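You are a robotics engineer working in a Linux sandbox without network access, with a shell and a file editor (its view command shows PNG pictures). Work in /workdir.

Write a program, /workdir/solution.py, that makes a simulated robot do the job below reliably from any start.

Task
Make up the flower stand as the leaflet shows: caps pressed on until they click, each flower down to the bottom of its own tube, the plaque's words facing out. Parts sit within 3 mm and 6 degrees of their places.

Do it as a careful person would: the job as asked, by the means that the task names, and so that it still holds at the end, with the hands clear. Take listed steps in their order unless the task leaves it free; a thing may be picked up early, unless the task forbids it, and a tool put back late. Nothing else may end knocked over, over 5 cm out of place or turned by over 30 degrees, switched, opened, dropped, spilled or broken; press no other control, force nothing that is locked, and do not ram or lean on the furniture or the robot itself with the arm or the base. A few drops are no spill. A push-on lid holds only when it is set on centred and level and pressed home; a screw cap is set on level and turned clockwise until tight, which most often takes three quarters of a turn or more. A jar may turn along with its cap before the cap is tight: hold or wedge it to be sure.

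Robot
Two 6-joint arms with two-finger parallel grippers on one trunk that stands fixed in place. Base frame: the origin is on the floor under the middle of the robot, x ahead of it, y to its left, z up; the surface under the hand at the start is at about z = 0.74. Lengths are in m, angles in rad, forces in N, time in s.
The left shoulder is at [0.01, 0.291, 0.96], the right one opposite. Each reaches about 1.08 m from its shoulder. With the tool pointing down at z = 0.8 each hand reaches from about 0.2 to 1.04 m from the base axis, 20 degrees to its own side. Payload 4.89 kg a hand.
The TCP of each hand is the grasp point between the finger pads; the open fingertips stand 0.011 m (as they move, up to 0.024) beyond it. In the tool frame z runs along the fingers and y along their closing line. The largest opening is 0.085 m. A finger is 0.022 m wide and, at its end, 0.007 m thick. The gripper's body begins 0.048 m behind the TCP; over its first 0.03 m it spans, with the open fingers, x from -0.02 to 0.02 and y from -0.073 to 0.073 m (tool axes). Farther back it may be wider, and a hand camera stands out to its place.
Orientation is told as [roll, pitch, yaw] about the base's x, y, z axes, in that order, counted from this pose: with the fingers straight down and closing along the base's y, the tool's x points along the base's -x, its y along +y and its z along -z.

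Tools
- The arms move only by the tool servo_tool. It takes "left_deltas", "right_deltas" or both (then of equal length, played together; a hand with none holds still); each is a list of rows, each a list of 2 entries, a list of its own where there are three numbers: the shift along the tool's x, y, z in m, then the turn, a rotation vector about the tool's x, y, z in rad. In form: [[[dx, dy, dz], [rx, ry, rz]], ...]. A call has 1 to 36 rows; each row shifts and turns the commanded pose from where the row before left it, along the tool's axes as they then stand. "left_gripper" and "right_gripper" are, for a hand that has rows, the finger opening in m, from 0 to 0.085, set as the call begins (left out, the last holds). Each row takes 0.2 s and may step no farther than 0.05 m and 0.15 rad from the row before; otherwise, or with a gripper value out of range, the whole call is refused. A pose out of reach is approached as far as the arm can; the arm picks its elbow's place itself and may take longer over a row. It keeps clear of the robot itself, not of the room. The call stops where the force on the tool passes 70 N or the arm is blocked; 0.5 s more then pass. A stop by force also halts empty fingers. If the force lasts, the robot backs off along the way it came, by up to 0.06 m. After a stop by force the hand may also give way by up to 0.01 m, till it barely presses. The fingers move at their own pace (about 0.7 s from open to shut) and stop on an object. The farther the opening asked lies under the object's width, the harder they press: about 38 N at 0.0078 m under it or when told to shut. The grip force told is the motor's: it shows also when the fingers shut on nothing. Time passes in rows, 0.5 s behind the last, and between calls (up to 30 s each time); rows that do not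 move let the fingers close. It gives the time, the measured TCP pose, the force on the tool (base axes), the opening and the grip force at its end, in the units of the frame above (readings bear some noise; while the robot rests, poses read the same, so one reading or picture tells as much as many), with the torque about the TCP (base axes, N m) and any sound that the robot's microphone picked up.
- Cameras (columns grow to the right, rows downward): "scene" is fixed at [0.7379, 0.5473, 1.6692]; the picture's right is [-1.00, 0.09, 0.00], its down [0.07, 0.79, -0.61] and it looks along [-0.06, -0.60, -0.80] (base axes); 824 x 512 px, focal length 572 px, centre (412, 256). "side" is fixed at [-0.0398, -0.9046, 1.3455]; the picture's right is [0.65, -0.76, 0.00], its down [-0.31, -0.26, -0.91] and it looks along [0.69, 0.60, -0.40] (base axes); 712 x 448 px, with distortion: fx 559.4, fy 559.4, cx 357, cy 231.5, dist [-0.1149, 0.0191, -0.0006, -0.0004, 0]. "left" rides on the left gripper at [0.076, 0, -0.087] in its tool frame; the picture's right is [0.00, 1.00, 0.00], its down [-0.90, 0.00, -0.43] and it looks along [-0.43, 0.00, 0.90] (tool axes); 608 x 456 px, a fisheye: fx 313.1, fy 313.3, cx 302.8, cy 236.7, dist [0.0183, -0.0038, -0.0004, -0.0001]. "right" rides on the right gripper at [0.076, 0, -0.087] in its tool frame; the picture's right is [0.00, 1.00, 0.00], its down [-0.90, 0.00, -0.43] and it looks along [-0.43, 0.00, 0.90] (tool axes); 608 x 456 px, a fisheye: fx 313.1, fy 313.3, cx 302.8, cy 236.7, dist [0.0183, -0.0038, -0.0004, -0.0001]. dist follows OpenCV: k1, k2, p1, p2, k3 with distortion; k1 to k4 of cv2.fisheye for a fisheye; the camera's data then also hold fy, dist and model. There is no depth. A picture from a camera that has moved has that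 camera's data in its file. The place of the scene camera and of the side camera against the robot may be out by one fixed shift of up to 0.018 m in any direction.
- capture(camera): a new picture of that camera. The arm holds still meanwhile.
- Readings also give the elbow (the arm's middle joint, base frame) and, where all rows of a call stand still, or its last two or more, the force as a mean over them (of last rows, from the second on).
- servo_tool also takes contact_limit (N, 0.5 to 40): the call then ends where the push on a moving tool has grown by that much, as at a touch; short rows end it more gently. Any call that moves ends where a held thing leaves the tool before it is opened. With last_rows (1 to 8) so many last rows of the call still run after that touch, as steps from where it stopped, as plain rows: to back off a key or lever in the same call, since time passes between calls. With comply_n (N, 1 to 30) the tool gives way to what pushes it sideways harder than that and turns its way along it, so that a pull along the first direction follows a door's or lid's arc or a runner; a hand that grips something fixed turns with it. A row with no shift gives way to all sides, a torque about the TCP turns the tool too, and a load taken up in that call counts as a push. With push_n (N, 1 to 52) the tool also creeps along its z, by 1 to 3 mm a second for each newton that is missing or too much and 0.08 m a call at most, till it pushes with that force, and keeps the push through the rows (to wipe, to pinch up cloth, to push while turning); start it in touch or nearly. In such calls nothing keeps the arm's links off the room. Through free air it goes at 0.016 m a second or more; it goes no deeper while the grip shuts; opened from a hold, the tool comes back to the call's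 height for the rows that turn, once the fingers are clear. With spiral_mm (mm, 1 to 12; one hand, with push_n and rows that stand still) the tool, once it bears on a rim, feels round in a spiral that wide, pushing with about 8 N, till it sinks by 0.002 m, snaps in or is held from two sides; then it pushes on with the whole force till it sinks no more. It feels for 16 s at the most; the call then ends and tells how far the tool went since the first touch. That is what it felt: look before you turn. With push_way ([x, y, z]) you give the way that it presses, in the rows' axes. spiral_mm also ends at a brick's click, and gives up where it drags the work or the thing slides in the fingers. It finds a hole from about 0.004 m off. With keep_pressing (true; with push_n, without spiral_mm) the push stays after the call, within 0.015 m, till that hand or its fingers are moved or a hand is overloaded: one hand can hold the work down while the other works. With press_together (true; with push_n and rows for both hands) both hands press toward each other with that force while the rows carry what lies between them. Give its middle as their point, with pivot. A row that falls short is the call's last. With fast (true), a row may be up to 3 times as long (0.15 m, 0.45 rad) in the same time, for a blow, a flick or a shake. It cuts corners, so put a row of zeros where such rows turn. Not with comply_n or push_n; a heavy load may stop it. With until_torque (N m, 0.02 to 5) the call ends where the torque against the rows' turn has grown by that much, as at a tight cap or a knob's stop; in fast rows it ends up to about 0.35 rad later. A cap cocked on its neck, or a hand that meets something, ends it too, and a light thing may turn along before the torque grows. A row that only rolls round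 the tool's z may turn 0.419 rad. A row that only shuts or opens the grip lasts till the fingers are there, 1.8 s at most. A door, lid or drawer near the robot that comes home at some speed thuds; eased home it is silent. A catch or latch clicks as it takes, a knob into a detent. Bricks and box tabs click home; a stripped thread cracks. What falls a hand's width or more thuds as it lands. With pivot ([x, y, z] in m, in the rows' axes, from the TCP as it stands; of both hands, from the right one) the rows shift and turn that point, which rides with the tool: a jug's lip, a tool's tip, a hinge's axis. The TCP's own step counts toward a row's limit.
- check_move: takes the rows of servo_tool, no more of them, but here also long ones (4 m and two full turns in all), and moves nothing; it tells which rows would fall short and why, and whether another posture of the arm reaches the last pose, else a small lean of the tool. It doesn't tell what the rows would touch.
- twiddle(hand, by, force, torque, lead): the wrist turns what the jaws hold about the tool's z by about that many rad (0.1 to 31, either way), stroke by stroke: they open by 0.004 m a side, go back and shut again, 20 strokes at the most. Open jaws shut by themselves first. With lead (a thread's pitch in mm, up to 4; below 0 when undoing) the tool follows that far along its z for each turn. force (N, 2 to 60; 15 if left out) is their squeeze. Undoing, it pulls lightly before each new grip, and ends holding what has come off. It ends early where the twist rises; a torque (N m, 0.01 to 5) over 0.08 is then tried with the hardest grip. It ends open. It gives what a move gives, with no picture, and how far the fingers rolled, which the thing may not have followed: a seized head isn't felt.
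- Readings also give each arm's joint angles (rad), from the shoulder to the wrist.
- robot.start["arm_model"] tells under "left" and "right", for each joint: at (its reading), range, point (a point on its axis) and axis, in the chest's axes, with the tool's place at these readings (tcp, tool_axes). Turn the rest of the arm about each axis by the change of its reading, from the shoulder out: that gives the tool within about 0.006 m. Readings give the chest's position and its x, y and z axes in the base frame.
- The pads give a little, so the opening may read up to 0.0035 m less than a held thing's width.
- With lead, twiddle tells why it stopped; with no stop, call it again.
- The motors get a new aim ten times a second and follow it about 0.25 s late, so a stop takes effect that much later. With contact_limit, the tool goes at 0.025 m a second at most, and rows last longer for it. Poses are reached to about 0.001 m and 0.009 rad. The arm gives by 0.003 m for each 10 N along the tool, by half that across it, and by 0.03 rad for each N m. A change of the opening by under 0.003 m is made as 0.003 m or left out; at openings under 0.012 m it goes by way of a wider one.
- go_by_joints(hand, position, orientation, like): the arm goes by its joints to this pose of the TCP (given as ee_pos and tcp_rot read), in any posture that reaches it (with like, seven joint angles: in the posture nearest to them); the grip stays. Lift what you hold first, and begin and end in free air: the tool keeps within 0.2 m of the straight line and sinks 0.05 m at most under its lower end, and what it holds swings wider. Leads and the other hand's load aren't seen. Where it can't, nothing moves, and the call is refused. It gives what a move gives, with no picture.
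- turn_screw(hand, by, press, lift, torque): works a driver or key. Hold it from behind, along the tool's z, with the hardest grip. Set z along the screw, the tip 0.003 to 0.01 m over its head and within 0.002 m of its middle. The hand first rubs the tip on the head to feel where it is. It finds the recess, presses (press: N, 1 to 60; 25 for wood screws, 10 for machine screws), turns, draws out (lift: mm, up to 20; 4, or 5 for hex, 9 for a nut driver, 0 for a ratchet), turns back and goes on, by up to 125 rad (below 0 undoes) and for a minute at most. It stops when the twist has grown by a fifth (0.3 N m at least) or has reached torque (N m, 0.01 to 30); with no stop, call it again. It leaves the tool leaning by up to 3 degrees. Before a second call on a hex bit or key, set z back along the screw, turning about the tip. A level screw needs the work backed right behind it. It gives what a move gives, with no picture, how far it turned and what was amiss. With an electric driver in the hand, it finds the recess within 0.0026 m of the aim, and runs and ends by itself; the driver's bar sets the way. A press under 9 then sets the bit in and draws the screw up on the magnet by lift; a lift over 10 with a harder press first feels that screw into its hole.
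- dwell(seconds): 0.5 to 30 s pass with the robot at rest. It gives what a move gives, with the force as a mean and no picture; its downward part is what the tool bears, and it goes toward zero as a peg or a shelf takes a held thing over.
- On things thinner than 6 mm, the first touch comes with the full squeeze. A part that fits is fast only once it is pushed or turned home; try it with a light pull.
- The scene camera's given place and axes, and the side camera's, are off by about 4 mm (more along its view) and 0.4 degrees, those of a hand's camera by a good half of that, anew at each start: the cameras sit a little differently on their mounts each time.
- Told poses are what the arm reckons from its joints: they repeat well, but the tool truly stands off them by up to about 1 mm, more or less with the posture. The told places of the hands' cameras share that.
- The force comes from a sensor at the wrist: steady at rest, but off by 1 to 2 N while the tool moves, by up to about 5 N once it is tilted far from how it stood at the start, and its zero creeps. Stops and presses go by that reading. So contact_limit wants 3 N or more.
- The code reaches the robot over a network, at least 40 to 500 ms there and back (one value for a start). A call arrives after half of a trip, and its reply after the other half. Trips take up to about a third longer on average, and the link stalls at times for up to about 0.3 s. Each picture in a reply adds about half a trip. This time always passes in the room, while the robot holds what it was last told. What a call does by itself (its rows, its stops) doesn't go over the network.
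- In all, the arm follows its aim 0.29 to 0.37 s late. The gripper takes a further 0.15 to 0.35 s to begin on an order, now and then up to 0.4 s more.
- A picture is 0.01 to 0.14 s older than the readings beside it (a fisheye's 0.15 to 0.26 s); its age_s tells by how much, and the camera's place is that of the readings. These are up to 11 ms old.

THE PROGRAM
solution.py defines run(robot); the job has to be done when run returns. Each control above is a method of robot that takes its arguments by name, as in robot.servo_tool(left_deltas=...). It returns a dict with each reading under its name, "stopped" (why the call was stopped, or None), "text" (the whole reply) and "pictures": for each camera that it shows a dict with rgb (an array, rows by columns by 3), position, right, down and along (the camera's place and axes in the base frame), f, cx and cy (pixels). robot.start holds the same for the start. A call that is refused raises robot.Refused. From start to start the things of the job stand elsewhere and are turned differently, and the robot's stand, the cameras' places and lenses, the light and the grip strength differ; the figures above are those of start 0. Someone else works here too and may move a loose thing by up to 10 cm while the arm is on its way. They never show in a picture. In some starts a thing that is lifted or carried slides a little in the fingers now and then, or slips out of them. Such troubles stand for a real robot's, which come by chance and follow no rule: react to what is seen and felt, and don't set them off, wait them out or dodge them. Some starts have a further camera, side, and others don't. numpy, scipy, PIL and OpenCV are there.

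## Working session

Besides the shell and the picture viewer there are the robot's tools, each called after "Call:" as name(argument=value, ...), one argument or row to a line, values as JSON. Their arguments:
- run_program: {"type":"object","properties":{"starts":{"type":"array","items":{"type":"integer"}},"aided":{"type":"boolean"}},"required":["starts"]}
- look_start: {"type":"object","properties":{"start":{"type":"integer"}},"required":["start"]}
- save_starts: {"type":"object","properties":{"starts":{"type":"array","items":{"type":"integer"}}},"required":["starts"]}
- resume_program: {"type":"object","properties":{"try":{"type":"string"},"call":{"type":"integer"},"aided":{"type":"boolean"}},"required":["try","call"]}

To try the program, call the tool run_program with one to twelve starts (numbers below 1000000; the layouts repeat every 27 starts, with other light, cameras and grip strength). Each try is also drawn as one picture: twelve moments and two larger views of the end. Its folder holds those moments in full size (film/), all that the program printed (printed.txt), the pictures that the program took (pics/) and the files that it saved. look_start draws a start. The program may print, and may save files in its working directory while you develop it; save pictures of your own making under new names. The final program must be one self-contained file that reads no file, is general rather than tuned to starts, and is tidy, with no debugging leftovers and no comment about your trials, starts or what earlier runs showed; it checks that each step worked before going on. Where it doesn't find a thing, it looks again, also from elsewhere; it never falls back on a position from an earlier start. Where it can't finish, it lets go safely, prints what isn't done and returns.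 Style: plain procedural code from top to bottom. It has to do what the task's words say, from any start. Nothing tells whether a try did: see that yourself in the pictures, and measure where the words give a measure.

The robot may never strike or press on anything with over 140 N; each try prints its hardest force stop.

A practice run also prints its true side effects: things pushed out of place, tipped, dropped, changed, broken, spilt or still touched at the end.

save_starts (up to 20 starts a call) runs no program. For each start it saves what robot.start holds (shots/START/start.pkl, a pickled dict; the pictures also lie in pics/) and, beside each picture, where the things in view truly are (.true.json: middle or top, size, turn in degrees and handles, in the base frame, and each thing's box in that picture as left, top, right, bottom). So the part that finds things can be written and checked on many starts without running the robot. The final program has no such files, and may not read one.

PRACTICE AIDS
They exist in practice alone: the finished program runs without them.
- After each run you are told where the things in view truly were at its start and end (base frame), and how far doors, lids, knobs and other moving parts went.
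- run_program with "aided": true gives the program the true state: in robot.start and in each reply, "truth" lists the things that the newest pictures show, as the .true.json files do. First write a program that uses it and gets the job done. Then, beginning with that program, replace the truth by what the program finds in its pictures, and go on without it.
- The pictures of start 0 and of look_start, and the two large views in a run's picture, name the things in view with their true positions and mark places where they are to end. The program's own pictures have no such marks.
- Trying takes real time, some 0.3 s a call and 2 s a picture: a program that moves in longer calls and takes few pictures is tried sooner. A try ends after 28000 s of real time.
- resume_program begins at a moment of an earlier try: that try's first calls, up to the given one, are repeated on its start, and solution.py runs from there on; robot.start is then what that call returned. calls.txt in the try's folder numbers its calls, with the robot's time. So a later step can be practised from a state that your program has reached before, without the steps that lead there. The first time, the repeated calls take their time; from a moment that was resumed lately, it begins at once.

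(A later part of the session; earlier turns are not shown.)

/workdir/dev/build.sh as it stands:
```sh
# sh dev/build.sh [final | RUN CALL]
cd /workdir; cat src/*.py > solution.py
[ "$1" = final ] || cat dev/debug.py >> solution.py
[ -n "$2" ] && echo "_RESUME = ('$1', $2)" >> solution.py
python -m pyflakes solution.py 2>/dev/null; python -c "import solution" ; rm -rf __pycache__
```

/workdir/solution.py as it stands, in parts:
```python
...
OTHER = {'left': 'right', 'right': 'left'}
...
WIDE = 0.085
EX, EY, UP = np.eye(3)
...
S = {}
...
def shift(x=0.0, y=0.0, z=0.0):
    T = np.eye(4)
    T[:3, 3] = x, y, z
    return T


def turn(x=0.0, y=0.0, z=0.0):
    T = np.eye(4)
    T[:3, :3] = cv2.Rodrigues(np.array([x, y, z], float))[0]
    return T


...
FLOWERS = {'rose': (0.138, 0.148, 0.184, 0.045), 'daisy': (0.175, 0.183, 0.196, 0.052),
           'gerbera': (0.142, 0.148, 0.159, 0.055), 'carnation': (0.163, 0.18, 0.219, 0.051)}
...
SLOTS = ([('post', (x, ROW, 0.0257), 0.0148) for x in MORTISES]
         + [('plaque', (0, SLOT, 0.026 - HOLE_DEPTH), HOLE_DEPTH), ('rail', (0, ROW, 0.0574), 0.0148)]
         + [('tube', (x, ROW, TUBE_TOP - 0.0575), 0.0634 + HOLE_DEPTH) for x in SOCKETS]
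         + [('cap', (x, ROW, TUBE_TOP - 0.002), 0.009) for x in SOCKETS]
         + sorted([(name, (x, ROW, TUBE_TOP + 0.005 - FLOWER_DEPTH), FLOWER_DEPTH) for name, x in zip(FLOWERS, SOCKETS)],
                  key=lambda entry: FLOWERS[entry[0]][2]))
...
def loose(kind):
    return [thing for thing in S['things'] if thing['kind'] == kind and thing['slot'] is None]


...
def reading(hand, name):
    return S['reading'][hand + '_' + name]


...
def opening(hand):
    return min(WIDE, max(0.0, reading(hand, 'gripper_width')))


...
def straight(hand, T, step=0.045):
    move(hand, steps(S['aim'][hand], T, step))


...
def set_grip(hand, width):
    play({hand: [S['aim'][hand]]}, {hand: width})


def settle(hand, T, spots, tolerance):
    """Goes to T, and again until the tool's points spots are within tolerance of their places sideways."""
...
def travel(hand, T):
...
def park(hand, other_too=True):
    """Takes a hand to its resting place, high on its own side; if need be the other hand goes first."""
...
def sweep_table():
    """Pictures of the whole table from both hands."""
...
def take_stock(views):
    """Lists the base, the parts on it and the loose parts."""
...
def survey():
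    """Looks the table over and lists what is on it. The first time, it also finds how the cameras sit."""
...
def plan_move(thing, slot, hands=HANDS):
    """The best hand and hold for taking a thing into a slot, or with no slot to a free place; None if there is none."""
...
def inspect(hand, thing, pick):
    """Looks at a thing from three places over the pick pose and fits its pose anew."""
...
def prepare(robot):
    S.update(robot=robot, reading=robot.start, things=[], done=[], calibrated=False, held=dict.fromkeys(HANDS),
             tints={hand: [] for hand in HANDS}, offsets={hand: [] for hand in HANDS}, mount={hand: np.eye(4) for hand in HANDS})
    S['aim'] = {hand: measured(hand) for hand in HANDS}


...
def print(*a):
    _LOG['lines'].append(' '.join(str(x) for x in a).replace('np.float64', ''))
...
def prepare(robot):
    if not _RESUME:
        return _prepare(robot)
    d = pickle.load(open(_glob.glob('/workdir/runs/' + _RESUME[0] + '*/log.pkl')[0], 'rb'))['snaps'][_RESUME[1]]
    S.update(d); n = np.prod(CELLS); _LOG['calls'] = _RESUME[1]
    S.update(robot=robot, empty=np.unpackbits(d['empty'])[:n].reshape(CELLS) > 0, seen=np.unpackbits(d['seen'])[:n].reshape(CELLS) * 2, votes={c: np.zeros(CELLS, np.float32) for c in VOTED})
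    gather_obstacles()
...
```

```bash
cd /workdir && for r in runs/02[2-5]*; do echo == $r; cut -c1-330 $r/log.txt | head -40; done; cat dev/exp5.py; awk '$1>=503 && $1<=512' runs/026_start1/calls.txt
```

```text
== runs/022_start2
0   look gerbera 0.92 [1.7 3.2]
1 gerbera asked 3.0 (4.8, 11.0) 4.5 10.0
2   lifted 4.5 10.4 0.38 [0.    0.011]
3   look rose 0.96 [1.7 3.4]
4 rose asked 4.5 (4.5, 41.0) 4.0 40.5
5   lifted 4.0 40.5 0.46 [0.    0.001]
6   look daisy 0.97 [0.8 2.1]
7 daisy asked 4.0 (4.0, 40.2) 3.2 39.5
8   lifted 2.9 39.1 0.46 [0.001 0.006]
9   look carnation 0.93 [1.3 1.6]
10 carnation asked 0.0 (3.5, 40.7) 3.2 39.9
11   lifted 2.9 38.9 0.0 [0. 0.]
== runs/023_start2
0   look gerbera 0.9 [1.1 3.8]
1 gerbera left | asked 3 (4.8, 11.0) 4.5 10.7
2 gerbera left | asked 3 (4.0, 41.5) 3.2 39.5
3 gerbera left | asked 2 (3.5, 14.2) 3.2 13.4
4 gerbera left | asked 3 (3.5, 13.6) 3.5 13.7
5 gerbera left | asked 1 (0.0, 35.3) 0.0 35.1
6   look rose 0.97 [2.4 7. ]
7 rose left | asked 7 (7.7, 1.8) 7.7 1.4
8 rose left | asked 6 (7.2, 2.8) 7.2 2.6
9 rose left | asked 5.5 (7.2, 4.3) 7.2 3.4
10 rose left | asked 5 (5.1, 4.0) 4.8 3.4
11 rose left | asked 4.5 (4.8, 6.9) 4.8 7.0
12 rose left | asked 4 (5.1, 7.1) 4.8 6.8
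13 rose left | asked 3.5 (5.1, 7.1) 4.8 6.9
14 rose left | asked 3 (4.5, 41.4) 4.0 40.7
15 rose left | asked 2.5 (4.8, 15.4) 4.5 15.0
16 rose left | asked 2 (4.8, 15.4) 4.5 15.2
17 rose left | asked 1.5 (4.5, 41.3) 4.0 40.5
18 rose left | asked 1 (4.5, 40.6) 4.0 40.9
19 rose left | asked 3 (4.5, 40.7) 4.0 40.4
20 rose left | asked 3 (4.8, 41.8) 4.0 40.7
21 rose left | asked 4.5 (4.8, 6.8) 4.8 6.5 | asked 1.5 (4.8, 6.6) 4.8 7.1
22 rose left | asked 0 (4.5, 40.8) 4.0 40.6 | asked 3.5 (4.5, 10.5) 4.5 10.4
23 rose left | asked 7 (8.0, 0.2) 8.0 0.2 | asked 4 (4.8, 5.1) 4.8 4.2
24 rose left | asked 6.5 (6.1, 0.1) 6.1 0.0 | asked 3.5 (4.8, 7.9) 4.8 7.5
25   look daisy 0.97 [1.5 4.3]
26 daisy right | asked 3 (4.8, 13.0) 4.5 12.8
27 daisy right | asked 3 (3.5, 39.8) 3.2 40.2
28 daisy right | asked 2 (3.5, 13.7) 3.2 13.5
29 daisy right | asked 3 (3.2, 39.3) 2.9 39.0
30   look carnation 0.93 [1.4 2.1]
31 carnation left | asked 6 (6.4, 0.1) 6.4 0.0 | asked 3 (4.5, 13.8) 4.0 13.8
32 carnation left | asked 6.5 (6.1, 0.1) 6.1 0.0 | asked 3 (4.5, 14.9) 4.0 15.0
33 carnation left | asked 7 (8.0, 0.1) 8.0 0.1 | asked 3 (4.5, 41.4) 3.2 39.5
== runs/024_start2
0   look rose 0.96 [2.  3.5]
1 rose 5.5 | 24.0: 6.4/4 6.4/0 6.4/0 6.1/4 6.1/0 | 13.0: 6.1/0 6.1/0 6.1/0 5.6/0 5.6/0 | 8.7: 6.4/0 6.1/0 5.1/3 6.4/0 6.1/0
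2 rose 5 | 24.0: 5.6/0 5.6/0 5.1/2 6.1/0 6.1/0 | 13.0: 6.1/0 5.6/0 5.6/0 5.1/1 6.1/0 | 8.2: 5.6/0 5.1/3 5.6/0 5.1/3 5.6/0
3 rose 4.5 | 24.0: 4.8/8 4.8/7 4.8/7 4.8/7 4.8/7 | 13.0: 4.8/7 4.8/6 4.8/6 4.8/7 4.8/7 | 7.7: 4.8/8 4.8/8 4.8/8 4.8/7 5.1/5
4 rose 4 | 24.0: 4.8/6 4.8/6 4.8/7 4.8/7 4.8/7 | 13.0: 4.8/7 4.8/7 4.8/6 4.8/6 4.8/6 | 7.2: 4.8/8 5.1/7 4.8/8 5.1/5 5.1/5
5 rose 3.5 | 24.0: 4.8/7 4.8/7 4.8/7 4.8/7 4.8/7 | 13.0: 4.8/7 4.8/6 4.8/7 4.8/6 4.8/7 | 6.7: 4.8/7 4.8/7 4.8/7 4.8/7 4.8/7
6 rose 3 | 24.0: 4.5/41 4.5/41 4.5/41 4.5/41 4.5/41 | 13.0: 4.8/15 4.5/42 4.5/41 4.5/42 4.5/40 | 6.2: 4.8/42 4.8/41 4.8/42 4.8/42 4.8/42
7 rose 2.5 | 24.0: 4.8/15 4.8/16 4.8/15 4.8/16 4.8/16 | 13.0: 4.8/15 4.8/16 4.8/15 4.8/15 4.8/16 | 5.7: 4.8/18 8.0/2 10.9/0 9.6/2 10.9/0
8 ["left joints allow a turn about the tool's z of: [1.047, -4.887]", 'chest position: [0.0001, -0.0002, 0.9598]', 'chest axes: [[1.0, 0.0, 0.0], [0.0, 1.0, 0.0], [0.0, 0.0, 1.0]]']
9   look carnation 0.91 [1.4 2.7]
10 carnation 5.5 | 24.0: 4.8/1 6.1/0 6.1/0 6.1/0 5.6/0 | 13.0: 5.6/0 4.8/1 6.1/0 6.1/0 6.1/0 | 8.7: 6.4/0 4.8/2 6.1/0 5.6/0 6.1/0
11 carnation 5 | 24.0: 5.6/0 5.6/0 4.8/3 6.1/0 6.1/0 | 13.0: 6.1/0 5.6/0 5.6/0 4.8/1 6.1/0 | 8.2: 6.1/0 5.6/0 5.6/0 4.8/3 6.1/0
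12 carnation 4.5 | 24.0: 4.8/8 4.8/7 4.8/7 4.8/6 4.8/6 | 13.0: 4.8/7 4.8/7 4.8/7 4.8/6 4.8/7 | 7.7: 4.8/7 4.8/8 4.8/5 4.8/5 4.8/8
13 carnation 4 | 24.0: 4.8/7 4.8/7 4.8/7 4.8/7 4.8/7 | 13.0: 4.8/7 4.8/8 4.8/7 4.8/7 4.8/7 | 7.2: 4.8/7 4.8/7 4.8/6 4.8/4 4.8/8
14 carnation 3.5 | 24.0: 4.8/7 4.8/7 4.8/8 4.8/6 4.8/7 | 13.0: 4.8/7 4.8/6 4.8/7 4.8/7 4.8/7 | 6.7: 4.8/12 4.8/6 4.8/7 4.8/8 4.8/7
15 carnation 3 | 24.0: 4.0/40 3.2/40 3.2/39 3.2/40 2.9/40 | 13.0: 3.2/39 2.9/40 3.2/40 3.2/39 2.9/40 | 6.2: 3.2/12 3.2/12 3.2/40 3.2/12 3.2/40
16 carnation 2.5 | 24.0: 3.2/14 3.2/13 3.2/14 3.2/13 3.2/13 | 13.0: 3.2/14 3.2/14 3.2/13 3.2/14 3.2/14 | 5.7: 3.5/14 4.0/1 10.9/0 11.2/1 10.4/1
17 ["left joints allow a turn about the tool's z of: [2.269, -3.84]", 'chest position: [0.0001, -0.0002, 0.9598]', 'chest axes: [[1.0, 0.0, 0.0], [0.0, 1.0, 0.0], [0.0, 0.0, 1.0]]']
== runs/025_start2
0   look gerbera 0.93 [1.2 3.3]
1 gerbera 4.8/8 4.8/5 4.8/4 4.8/5 4.8/7 4.8/4 4.8/8 4.8/5 4.8/6 4.8/8
2   look rose 0.97 [1.9 6.1]
3 rose 4.5 | 9.0: 5.1/6 4.8/7 4.8/7 | 11.0: 4.8/7 5.1/7 4.8/7 | 16.0: 4.8/7 5.1/7 4.8/7 | 20.0: 4.8/7 4.8/6 4.8/7 | 26.0: 4.8/6 4.8/7 4.8/7 | 29.5: 4.8/7 4.8/7 4.8/7 | 33.0: 4.8/7 4.8/7 4.8/6 | 40.0: 4.8/6 4.8/7 4.8/7
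4 rose 4 | 9.0: 4.8/7 4.8/7 4.8/7 | 11.0: 4.8/6 5.1/8 4.8/7 | 16.0: 4.8/7 4.8/7 4.8/6 | 20.0: 4.8/7 4.8/7 4.8/6 | 26.0: 4.8/7 5.1/7 4.8/7 | 29.5: 4.8/7 5.1/7 4.8/7 | 33.0: 4.8/7 4.8/7 4.8/7 | 40.0: 4.8/8 4.8/7 4.8/7
5 rose 3.5 | 9.0: 4.8/7 4.8/6 4.8/7 | 11.0: 4.8/7 4.8/7 4.8/7 | 16.0: 4.8/7 4.8/7 4.8/7 | 20.0: 4.8/7 4.8/8 4.8/7 | 26.0: 4.8/6 4.8/7 4.8/7 | 29.5: 4.8/7 5.1/7 4.8/7 | 33.0: 4.8/7 4.8/6 4.8/6 | 40.0: 4.8/7 4.8/7 4.8/6
6   look daisy 0.97 [0.7 2.6]
7 daisy 4.8/4 4.8/8 4.8/7 4.8/7 4.8/8 4.8/4 4.8/7 4.8/7 4.8/6 4.8/4
8   short 2.5 7 [-0.4, 0.0, 0.0]
9   look carnation 0.94 [1.1 4.1]
10 carnation 4.8/4 4.8/6 4.8/8 4.8/5 4.8/8 4.8/7 4.8/8 4.8/7 4.8/7 4.8/8
def _run(robot):
    prepare(robot)
    for slot in (12, 13, 14, 15):
        kind = SLOTS[slot][0]; thing = loose(kind)[0]; upright(thing)
        plan = plan_move(thing, [seat(slot)], 0.138); hand = plan['hand']
        gather_obstacles(); park(OTHER[hand]); set_grip(hand, WIDE)
        inspect(hand, thing, plan['pick'])
        plan = plan_move(thing, [seat(slot)], 0.138, [hand]); gather_obstacles()
        set_grip(hand, plan['opening']); above = shift(z=0.04) @ plan['pick']
        travel(hand, above); settle(hand, above, np.zeros(3), 0.0008); straight(hand, plan['pick'], 0.01)
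        if kind == 'rose':
            for w in (4.5, 4, 3.5):
                out = []
                for first in (9, 11, 16, 20, 26, 29.5, 33, 40):
                    out.append('| %.1f:' % first)
                    for n in range(3):
                        if first < 12: set_grip(hand, 0.015)
                        set_grip(hand, first * 1e-3)
                        if n: straight(hand, plan['pick'] @ shift(y=0.0015 * (-1) ** n))
                        set_grip(hand, w * 1e-3)
                        out.append('%.1f/%.0f' % (opening(hand) * 1e3, reading(hand, 'gripper_force')))
                print(kind, w, *out)
        else:
            out = []
            for n in range(10):
                set_grip(hand, 0.0075)
                set_grip(hand, 0.004)
                out.append('%.1f/%.0f' % (opening(hand) * 1e3, reading(hand, 'gripper_force')))
                set_grip(hand, 0.0175)
                straight(hand, plan['pick'] @ shift(y=0.001 * (-1) ** n))
            print(kind, *out)
        set_grip(hand, plan['opening']); straight(hand, above)
503 1009.9 s servo_tool
504 1011.6 s servo_tool
505 1013.4 s servo_tool
506 1014.7 s servo_tool
507 1017.1 s servo_tool
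508 1022.0 s servo_tool
509 1024.1 s servo_tool
510 1026.0 s servo_tool
511 1026.3 s capture
512 1026.8 s capture
```

```bash
cd /workdir && cat > dev/exp6.py <<'EOF'
def _g(hand, mm):
    t = S['reading']['time']; set_grip(hand, mm * 1e-3)
    return '%g>%.1f/%.0f(%.1f)' % (mm, opening(hand) * 1e3, reading(hand, 'gripper_force'), S['reading']['time'] - t)
def _run(robot):
    prepare(robot); dice = np.random.default_rng(1)
    for w in (6, 5.5, 5, 4.5, 4, 3.5, 3, 2.5, 2, 1.5):
        out = []
        for first in (29, 29, 11.5, 9):
            _g('left', 20); _g('left', first); out.append(_g('left', w))
        print('air', *out)
    survey()
    for slot in (13, 12, 14, 15):
        kind = SLOTS[slot][0]
        if not loose(kind): continue
        thing = loose(kind)[0]
        plan = plan_move(thing, slot) or plan_move(thing, None); hand = plan['hand']
        park(OTHER[hand]); set_grip(hand, WIDE)
        inspect(hand, thing, plan['pick'])
        plan = plan_move(thing, slot, [hand]) or plan_move(thing, None, [hand])
        set_grip(hand, plan['opening']); above = shift(z=0.04) @ plan['pick']
        travel(hand, above); settle(hand, above, np.zeros(3), 0.0008); straight(hand, plan['pick'], 0.01)
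        ways = [(2.3,), (11.5, 7.5, 4), (4,), (5.3, 10, 4), (9, 2.3)] if kind == 'rose' else [(2.3,)]
        for n in range(10):
            for way in ways:
                print(kind, way, *[_g(hand, w) for w in way])
                set_grip(hand, 0.029)
                straight(hand, plan['pick'] @ shift(y=dice.uniform(-0.002, 0.002)) @ turn(z=dice.uniform(-0.05, 0.05)))
        straight(hand, above)
EOF
sh dev/build.sh && cat dev/exp6.py >> solution.py
```

```text
(no output)
```

Call:
run_program(
  starts=[2,3,1,4],
)

```text
start 2: the program ran to its end; ended at 817 s after 494 calls; force stops 0; side effects: none; picture: runs/027_start2/film.png
truly, at the start (base frame, m): slate stand base middle [0.607, 0.053, 0.752], turned -92.0 degrees; stand post middle [0.502, 0.438, 0.78], turned -102.0 degrees; stand post middle [0.569, 0.26, 0.78], turned -161.0 degrees; top rail middle [0.471, -0.04, 0.746], turned 86.0 degrees; water tube middle [0.739, 0.38, 0.805], turned -84.0 degrees; short rose middle [0.485, -0.211, 0.752], turned -73.0 degrees; water tube middle [0.744, 0.321, 0.805], turned -84.0 degrees; short daisy middle [0.861, -0.454, 0.754], turned -169.0 degrees; water tube middle [0.75, 0.261, 0.805], turned -84.0 degrees; short gerbera middle [0.547, -0.412, 0.755], turned 141.0 degrees; water tube middle [0.756, 0.201, 0.805], turned -84.0 degrees; short carnation middle [0.759, -0.07, 0.754], turned -151.0 degrees; gift plaque middle [0.616, -0.211, 0.772], turned -103.0 degrees; tube cap middle [0.469, 0.362, 0.747], turned -115.0 degrees; tube cap middle [0.51, 0.213, 0.747], turned -31.0 degrees; tube cap middle [0.829, 0.43, 0.747], turned 90.0 degrees
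truly, at the end (base frame, m): slate stand base middle [0.607, 0.053, 0.752], turned -92.0 degrees; stand post middle [0.502, 0.438, 0.78], turned -102.0 degrees; stand post middle [0.569, 0.26, 0.78], turned -161.0 degrees; top rail middle [0.471, -0.04, 0.746], turned 86.0 degrees; water tube middle [0.739, 0.38, 0.805], turned -84.0 degrees; short rose middle [0.482, -0.211, 0.752], turned -73.0 degrees; water tube middle [0.744, 0.321, 0.805], turned -84.0 degrees; short daisy middle [0.862, -0.453, 0.754], turned -172.0 degrees; water tube middle [0.75, 0.261, 0.805], turned -84.0 degrees; short gerbera middle [0.547, -0.413, 0.754], turned -106.0 degrees; water tube middle [0.756, 0.201, 0.805], turned -84.0 degrees; short carnation middle [0.759, -0.071, 0.754], turned -150.0 degrees; gift plaque middle [0.616, -0.211, 0.772], turned -103.0 degrees; tube cap middle [0.469, 0.362, 0.747], turned -115.0 degrees; tube cap middle [0.51, 0.213, 0.747], turned -31.0 degrees; tube cap middle [0.829, 0.43, 0.747], turned 90.0 degrees
placed 0 cpu 30 |

start 3: the program ran to its end; ended at 806 s after 491 calls; force stops 0; side effects: ts rose broken; picture: runs/027_start3/film.png
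truly, at the start (base frame, m): slate stand base middle [0.61, -0.057, 0.752], turned -91.0 degrees; stand post middle [0.9, 0.21, 0.78], turned 128.0 degrees; stand post middle [0.461, 0.308, 0.78], turned -32.0 degrees; top rail middle [0.428, -0.222, 0.746], turned 72.0 degrees; water tube middle [0.746, 0.319, 0.805], turned -96.0 degrees; short rose middle [0.578, -0.464, 0.752], turned -100.0 degrees; water tube middle [0.74, 0.259, 0.805], turned -96.0 degrees; short daisy middle [0.858, -0.438, 0.754], turned 2.0 degrees; water tube middle [0.734, 0.199, 0.805], turned -96.0 degrees; short gerbera middle [0.806, -0.381, 0.755], turned 77.0 degrees; water tube middle [0.728, 0.14, 0.805], turned -96.0 degrees; short carnation middle [0.757, -0.163, 0.755], turned 143.0 degrees; gift plaque middle [0.549, -0.336, 0.772], turned -100.0 degrees; tube cap middle [0.773, -0.048, 0.747], turned 85.0 degrees; tube cap middle [0.695, -0.083, 0.747], turned 59.0 degrees; tube cap middle [0.489, -0.011, 0.747], turned -1.0 degrees
truly, at the end (base frame, m): slate stand base middle [0.61, -0.057, 0.752], turned -91.0 degrees; stand post middle [0.9, 0.21, 0.78], turned 128.0 degrees; stand post middle [0.461, 0.308, 0.78], turned -32.0 degrees; top rail middle [0.428, -0.222, 0.746], turned 72.0 degrees; water tube middle [0.746, 0.319, 0.805], turned -96.0 degrees; short rose middle [0.585, -0.473, 0.752], turned -108.0 degrees; water tube middle [0.74, 0.259, 0.805], turned -96.0 degrees; short daisy middle [0.86, -0.437, 0.754], turned 0.0 degrees; water tube middle [0.734, 0.199, 0.805], turned -96.0 degrees; short gerbera middle [0.803, -0.379, 0.754], turned -174.0 degrees; water tube middle [0.728, 0.14, 0.805], turned -96.0 degrees; short carnation middle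 [0.757, -0.166, 0.755], turned 143.0 degrees; gift plaque middle [0.549, -0.336, 0.772], turned -100.0 degrees; tube cap middle [0.773, -0.048, 0.747], turned 85.0 degrees; tube cap middle [0.695, -0.083, 0.747], turned 59.0 degrees; tube cap middle [0.489, -0.011, 0.747], turned -1.0 degrees
placed 0 cpu 30 |

start 1: the program ran to its end; ended at 833 s after 496 calls; force stops 0; side effects: ts daisy broken; ts gerbera broken; ts carnation broken; picture: runs/027_start1/film.png
truly, at the start (base frame, m): slate stand base middle [0.62, -0.053, 0.752], turned -87.0 degrees; stand post middle [0.693, 0.451, 0.78], turned -114.0 degrees; stand post middle [0.351, 0.169, 0.78], turned 3.0 degrees; top rail middle [0.509, 0.01, 0.746], turned -96.0 degrees; water tube middle [0.744, 0.383, 0.805], turned -87.0 degrees; short rose middle [0.469, -0.274, 0.752], turned 167.0 degrees; water tube middle [0.747, 0.323, 0.805], turned -87.0 degrees; short daisy middle [0.849, -0.434, 0.754], turned 180.0 degrees; water tube middle [0.751, 0.263, 0.805], turned -87.0 degrees; short gerbera middle [0.682, -0.548, 0.755], turned -24.0 degrees; water tube middle [0.754, 0.204, 0.805], turned -87.0 degrees; short carnation middle [0.617, -0.471, 0.754], turned 177.0 degrees; gift plaque middle [0.595, -0.29, 0.772], turned -83.0 degrees; tube cap middle [0.664, 0.36, 0.747], turned 157.0 degrees; tube cap middle [0.526, 0.214, 0.747], turned -156.0 degrees; tube cap middle [0.429, 0.064, 0.747], turned 3.0 degrees
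truly, at the end (base frame, m): slate stand base middle [0.62, -0.053, 0.752], turned -87.0 degrees; stand post middle [0.693, 0.451, 0.78], turned -114.0 degrees; stand post middle [0.351, 0.169, 0.78], turned 3.0 degrees; top rail middle [0.509, 0.01, 0.746], turned -96.0 degrees; water tube middle [0.744, 0.383, 0.805], turned -87.0 degrees; short rose middle [0.469, -0.278, 0.752], turned 166.0 degrees; water tube middle [0.747, 0.323, 0.805], turned -87.0 degrees; short daisy middle [0.847, -0.432, 0.753], turned 167.0 degrees; water tube middle [0.751, 0.263, 0.805], turned -87.0 degrees; short gerbera middle [0.671, -0.553, 0.753], turned 89.0 degrees; water tube middle [0.754, 0.204, 0.805], turned -87.0 degrees; short carnation middle [0.62, -0.465, 0.753], turned 161.0 degrees; gift plaque middle [0.595, -0.29, 0.772], turned -83.0 degrees; tube cap middle [0.664, 0.36, 0.747], turned 157.0 degrees; tube cap middle [0.526, 0.214, 0.747], turned -156.0 degrees; tube cap middle [0.429, 0.064, 0.747], turned 3.0 degrees
placed 0 cpu 30 |

start 4: the program ran to its end; ended at 721 s after 495 calls; force stops 0; side effects: ts daisy broken; ts gerbera broken; ts carnation broken; picture: runs/027_start4/film.png
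truly, at the start (base frame, m): slate stand base middle [0.759, 0.016, 0.752], turned -89.0 degrees; stand post middle [0.908, 0.166, 0.78], turned 176.0 degrees; stand post middle [0.545, 0.169, 0.78], turned -86.0 degrees; top rail middle [0.651, -0.088, 0.746], turned 98.0 degrees; water tube middle [0.903, 0.445, 0.805], turned -90.0 degrees; short rose middle [0.883, -0.099, 0.752], turned 43.0 degrees; water tube middle [0.903, 0.385, 0.805], turned -90.0 degrees; short daisy middle [0.91, -0.461, 0.754], turned 144.0 degrees; water tube middle [0.902, 0.325, 0.805], turned -90.0 degrees; short gerbera middle [0.743, -0.448, 0.755], turned 148.0 degrees; water tube middle [0.902, 0.265, 0.805], turned -90.0 degrees; short carnation middle [1.02, -0.338, 0.754], turned -162.0 degrees; gift plaque middle [0.747, -0.258, 0.772], turned -76.0 degrees; tube cap middle [0.6, 0.114, 0.747], turned 16.0 degrees; tube cap middle [0.644, 0.174, 0.747], turned -90.0 degrees; tube cap middle [0.975, 0.3, 0.747], turned 23.0 degrees
truly, at the end (base frame, m): slate stand base middle [0.759, 0.016, 0.752], turned -89.0 degrees; stand post middle [0.908, 0.166, 0.78], turned 176.0 degrees; stand post middle [0.545, 0.169, 0.78], turned -86.0 degrees; top rail middle [0.651, -0.088, 0.746], turned 98.0 degrees; water tube middle [0.903, 0.445, 0.805], turned -90.0 degrees; short rose middle [0.878, -0.097, 0.752], turned 42.0 degrees; water tube middle [0.903, 0.385, 0.805], turned -90.0 degrees; short daisy middle [0.909, -0.461, 0.754], turned 140.0 degrees; water tube middle [0.902, 0.325, 0.805], turned -90.0 degrees; short gerbera middle [0.734, -0.444, 0.753], turned -97.0 degrees; water tube middle [0.902, 0.265, 0.805], turned -90.0 degrees; short carnation middle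 [1.018, -0.319, 0.753], turned 171.0 degrees; gift plaque middle [0.747, -0.258, 0.772], turned -76.0 degrees; tube cap middle [0.6, 0.114, 0.747], turned 16.0 degrees; tube cap middle [0.644, 0.174, 0.747], turned -90.0 degrees; tube cap middle [0.975, 0.3, 0.747], turned 23.0 degrees
placed 0 cpu 36 |
```

```bash
cd /workdir && for s in 2 3 1 4; do echo "=== $s"; grep air runs/027_start$s/log.txt | sed -E 's/\/[0-9]+\([0-9.]+\)//g; s/^[0-9]+ air//' | awk '{split($1,a,">"); printf "%s:",a[1]; for(i=1;i<=NF;i++){split($i,b,">"); printf "%s ",b[2]}; printf "| "} END{print ""}'; python - <<EOF
import re,collections
d=collections.OrderedDict()
for l in open('runs/027_start$s/log.txt'):
    m=re.match(r'\d+ (\w+) (\(.*?\)) (.*)',l)
    if m and m.group(1) in ('rose','daisy','gerbera','carnation'):
        d.setdefault(m.group(1)+m.group(2),[]).append(','.join(re.sub(r'\(.*','',x.split('>')[1]).replace('/0','') for x in m.group(3).split()))
for k,v in d.items(): print(k,' '.join(v))
EOF
done
```

```text
=== 2
6:5.6 5.6 5.1 6.1 | 5.5:6.1 5.6 5.6 4.8 | 5:5.6 4.8 4.0 5.1 | 4.5:4.0 4.5 4.8 4.5 | 4:4.5 3.2 4.5 4.0 | 3.5:4.5 2.9 4.0 4.0 | 3:4.0 3.5 3.5 2.4 | 2.5:2.9 1.6 1.6 2.9 | 2:1.6 1.3 2.9 2.9 | 1.5:0.0 0.0 0.0 0.0 | 
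rose(2.3,) 4.8/16 4.8/15 4.8/15 4.8/15 4.8/15 4.8/15 4.8/16 4.8/15 4.8/15 4.8/15
rose(11.5, 7.5, 4) 12.0,8.0,4.8/7 12.0,8.0,4.8/8 12.0,8.0,4.8/7 12.0,8.0,4.8/7 12.0,8.0,4.8/4 12.0,8.0,4.8/4 12.0,8.0,4.8/6 12.0,8.0,4.8/6 12.0,8.0,4.8/7 12.0,8.0,4.8/5
rose(4,) 4.8/7 4.8/6 4.8/7 4.8/7 4.8/7 4.8/6 4.8/7 4.8/7 4.8/7 4.8/7
rose(5.3, 10, 4) 6.1,9.9,4.8/7 6.1,9.9,4.8/8 6.1,9.9,4.8/7 6.1,9.9,4.8/7 6.1,9.9,4.8/7 6.1,9.9,4.8/7 6.1,9.9,4.8/7 6.1,9.9,4.8/7 6.1,9.9,4.8/7 6.1,9.9,4.8/8
rose(9, 2.3) 9.9,4.8/15 9.9,4.8/15 9.9,4.8/15 9.9,4.8/15 9.9,4.8/15 9.9,4.8/15 9.9,4.8/15 9.9,4.8/15 9.9,4.8/15 9.9,4.8/16
gerbera(2.3,) 4.5/15 4.5/15 4.5/16 4.5/14 4.5/15 4.8/15 4.5/15 4.5/14 4.5/15 4.5/15
daisy(2.3,) 4.5/12 4.5/15 4.5/15 4.5/15 4.5/14 4.5/14 4.5/15 4.5/15 4.5/15 4.5/15
carnation(2.3,) 4.5/18 4.5/15 4.5/15 4.5/15 4.5/15 4.5/15 4.5/15 4.5/15 4.5/15 4.5/15
=== 3
6:6.4 6.8 5.2 6.0 | 5.5:6.0 6.0 6.0 5.2 | 5:4.4 4.8 5.2 5.6 | 4.5:3.6 5.2 4.0 4.8 | 4:4.0 3.6 3.6 3.6 | 3.5:3.2 4.0 4.4 3.6 | 3:3.6 2.8 2.0 2.4 | 2.5:3.2 2.4 2.4 2.0 | 2:2.4 2.8 2.0 2.0 | 1.5:0.0 0.0 0.0 0.0 | 
rose(2.3,) 8.4/21 8.8/21 9.2/21 9.6/22 9.6/22 9.2/22 9.6/22 10.0/18 10.0/19 9.6/22
rose(11.5, 7.5, 4) 12.0,8.8/16,8.4/15 11.6,9.2/4,8.8/19 12.0,9.6/10,9.2/20 11.6/1,10.0/8,9.2/16 12.0/2,10.4/10,9.6/18 12.0/1,10.0/10,9.6/18 12.4/3,10.4/11,9.6/19 12.4/1,10.4/10,9.6/18 12.0/1,10.4/10,9.6/17 12.0/2,10.4/11,9.6/17
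rose(4,) 8.0/21 9.2/21 9.2/15 9.2/15 10.0/15 10.0/16 10.0/17 9.6/17 9.6/18 9.6/15
rose(5.3, 10, 4) 8.4/21,9.6,8.4/21 9.2/16,10.8/1,9.2/16 9.6/14,10.8/3,9.6/15 9.6/14,11.6/4,9.6/17 10.4/16,12.0/3,10.0/19 10.0/14,11.2/4,9.6/16 10.0/15,11.6/4,9.6/16 9.6/13,11.6/3,9.6/16 9.6/13,11.2/3,9.6/17 9.6/13,9.6/20,9.6/17
rose(9, 2.3) 9.6/2,8.8/17 10.0/4,9.2/25 10.8/5,9.2/22 11.2/6,9.6/22 10.8/7,9.6/23 11.2/5,9.2/22 10.4/19,9.6/24 11.2/10,9.6/24 11.6/6,9.6/22 10.8/5,9.6/22
gerbera(2.3,) 4.0/25 4.0/25 4.0/25 4.0/25 4.0/25 4.0/25 4.0/25 4.0/25 4.0/24 4.0/25
daisy(2.3,) 4.0/25 4.0/24 4.0/25 4.0/24 4.0/25 4.0/24 4.0/25 4.0/26 4.0/25 4.0/24
carnation(2.3,) 4.0/24 4.0/25 4.0/25 4.0/25 4.0/25 4.0/24 4.0/24 4.0/25 4.0/25 4.0/25
=== 1
6:6.4 6.7 5.3 5.6 | 5.5:5.3 6.4 4.8 4.8 | 5:5.6 5.3 4.5 5.9 | 4.5:3.6 3.6 5.3 3.6 | 4:3.6 4.8 3.6 3.1 | 3.5:2.8 3.6 3.1 3.1 | 3:2.5 2.8 3.6 3.1 | 2.5:2.0 2.5 2.8 2.0 | 2:1.7 1.7 1.1 1.7 | 1.5:0.0 0.0 0.0 0.0 | 
rose(2.3,) 4.8/28 4.5/28 4.5/28 4.5/29 4.5/28 4.5/29 4.5/29 4.5/28 4.5/29 4.5/28
rose(11.5, 7.5, 4) 12.0,8.1,4.8/28 12.0,8.1,4.8/29 12.0,8.1,4.8/29 12.0,8.1,4.8/29 12.0,8.1,4.5/29 12.0,8.1,4.8/29 12.0,8.1,4.5/29 12.0,8.1,4.8/28 12.0,8.1,4.8/28 12.0,8.1,4.5/29
rose(4,) 4.5/28 4.5/29 4.5/28 4.5/28 4.5/29 4.5/28 4.5/28 4.5/29 4.5/29 4.5/28
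rose(5.3, 10, 4) 5.9,10.1,4.5/28 5.9,10.1,4.5/28 5.9,10.1,4.5/28 5.9,10.1,4.5/28 5.9,10.1,4.5/28 5.9,10.1,4.8/29 5.9,10.1,4.8/29 5.9,10.1,4.8/29 5.9,10.1,4.5/28 5.9,10.1,4.8/28
rose(9, 2.3) 10.1,4.5/29 10.1,4.5/28 10.1,4.8/29 10.1,4.5/28 10.1,4.5/28 10.1,4.8/29 10.1,4.5/28 10.1,4.8/29 10.1,4.5/28 10.1,4.5/29
gerbera(2.3,) 3.9/28 3.6/28 3.6/28 3.6/28 3.6/27 3.6/28 3.9/28 3.6/27 3.6/28 3.6/28
daisy(2.3,) 3.9/28 3.6/27 3.6/28 3.6/28 3.6/27 3.6/27 3.6/28 3.6/27 3.6/28 3.6/27
carnation(2.3,) 3.9/28 3.6/27 3.6/27 3.6/27 3.6/27 3.6/27 3.6/27 3.1/27 3.6/27 3.6/27
=== 4
6:5.9 5.9 5.9 6.3 | 5.5:4.9 5.9 5.9 5.3 | 5:4.6 5.3 4.6 4.6 | 4.5:5.3 4.6 4.9 5.6 | 4:4.9 3.8 3.5 3.2 | 3.5:2.4 2.8 3.8 4.6 | 3:2.8 3.5 3.5 2.4 | 2.5:3.2 2.1 2.4 2.1 | 2:2.1 2.1 2.1 2.8 | 1.5:0.0 0.0 0.0 0.0 | 
rose(2.3,) 4.6/31 4.6/31 4.6/32 4.6/32 4.6/31 4.6/32 4.6/31 4.6/31 4.6/31 4.6/31
rose(11.5, 7.5, 4) 11.9,8.0,4.9/4 11.9,8.0,4.9/5 11.9,8.0,4.9/5 11.9,8.0,4.9/4 11.9,8.0,4.9/4 11.9,8.0,4.9/5 11.9,8.0,4.9/4 11.9,8.0,4.9/4 11.9,8.0,4.9/4 11.9,8.0,4.9/5
rose(4,) 4.9/5 4.9/5 4.9/5 4.9/5 4.9/5 4.9/5 4.9/5 4.9/5 4.9/4 4.9/5
rose(5.3, 10, 4) 5.9,10.1,4.9/5 5.9,10.1,4.9/5 5.9,10.1,4.9/5 5.9,10.1,4.9/5 5.9,10.1,4.9/5 5.9,10.1,4.9/5 5.9,10.1,4.9/5 5.9,10.1,4.9/5 5.9,10.1,4.9/5 5.9,10.1,4.9/5
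rose(9, 2.3) 10.1,4.6/32 10.1,4.6/32 10.1,4.6/32 10.1,4.9/31 10.1,4.9/31 10.1,4.9/31 10.1,4.9/31 10.1,4.6/32 10.1,4.9/32 10.1,4.9/32
gerbera(2.3,) 3.8/31 3.5/30 3.5/30 3.5/30 3.5/31 3.5/30 3.5/30 3.5/30 3.5/30 3.5/31
daisy(2.3,) 3.8/31 3.5/31 3.5/30 3.5/31 3.2/30 3.2/30 3.2/30 3.2/30 3.2/30 3.2/30
carnation(2.3,) 4.9/13 3.8/31 3.5/31 3.5/30 3.5/30 3.5/30 3.2/30 3.2/30 5.6/32 3.5/31
```

```bash
cd /workdir
cat > dev/exp7.py <<'EOF'
def _g(hand, mm):
    t = S['reading']['time']; set_grip(hand, mm * 1e-3)
    return '%.1f/%.0f' % (opening(hand) * 1e3, reading(hand, 'gripper_force'))
_pinches = pinches
def pinches(kind):
    return [(EY, 0.005, 0.09 * UP, 0.008, range(45, 160, 15), 0.2)] if kind in FLOWERS else _pinches(kind)
def _run(robot):
    prepare(robot); dice = np.random.default_rng(1)
    take_stock(sweep_table())
    thing = loose('rose')[0]
    plan = plan_move(thing, None); hand = plan['hand']
    park(OTHER[hand]); set_grip(hand, WIDE)
    inspect(hand, thing, plan['pick'])
    plan = plan_move(thing, None, [hand])
    set_grip(hand, plan['opening']); above = shift(z=0.04) @ plan['pick']
    travel(hand, above); settle(hand, above, np.zeros(3), 0.0008); straight(hand, plan['pick'], 0.01)
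    print('hand', hand)
    for w in (5.4, 5.1, 4.9, 4.7, 4.5, 4.3, 4.1, 3.9, 3.6, 3.3):
        out = []
        for first in (29, 29, 12, 12, 12, 9, 9, 16):
            set_grip(hand, first * 1e-3)
            out.append(_g(hand, w))
        print('W', w, *out)
    set_grip(hand, 0.029)
    straight(hand, above)
EOF
sh dev/build.sh && cat dev/exp7.py >> solution.py
```

```text
(no output)
```

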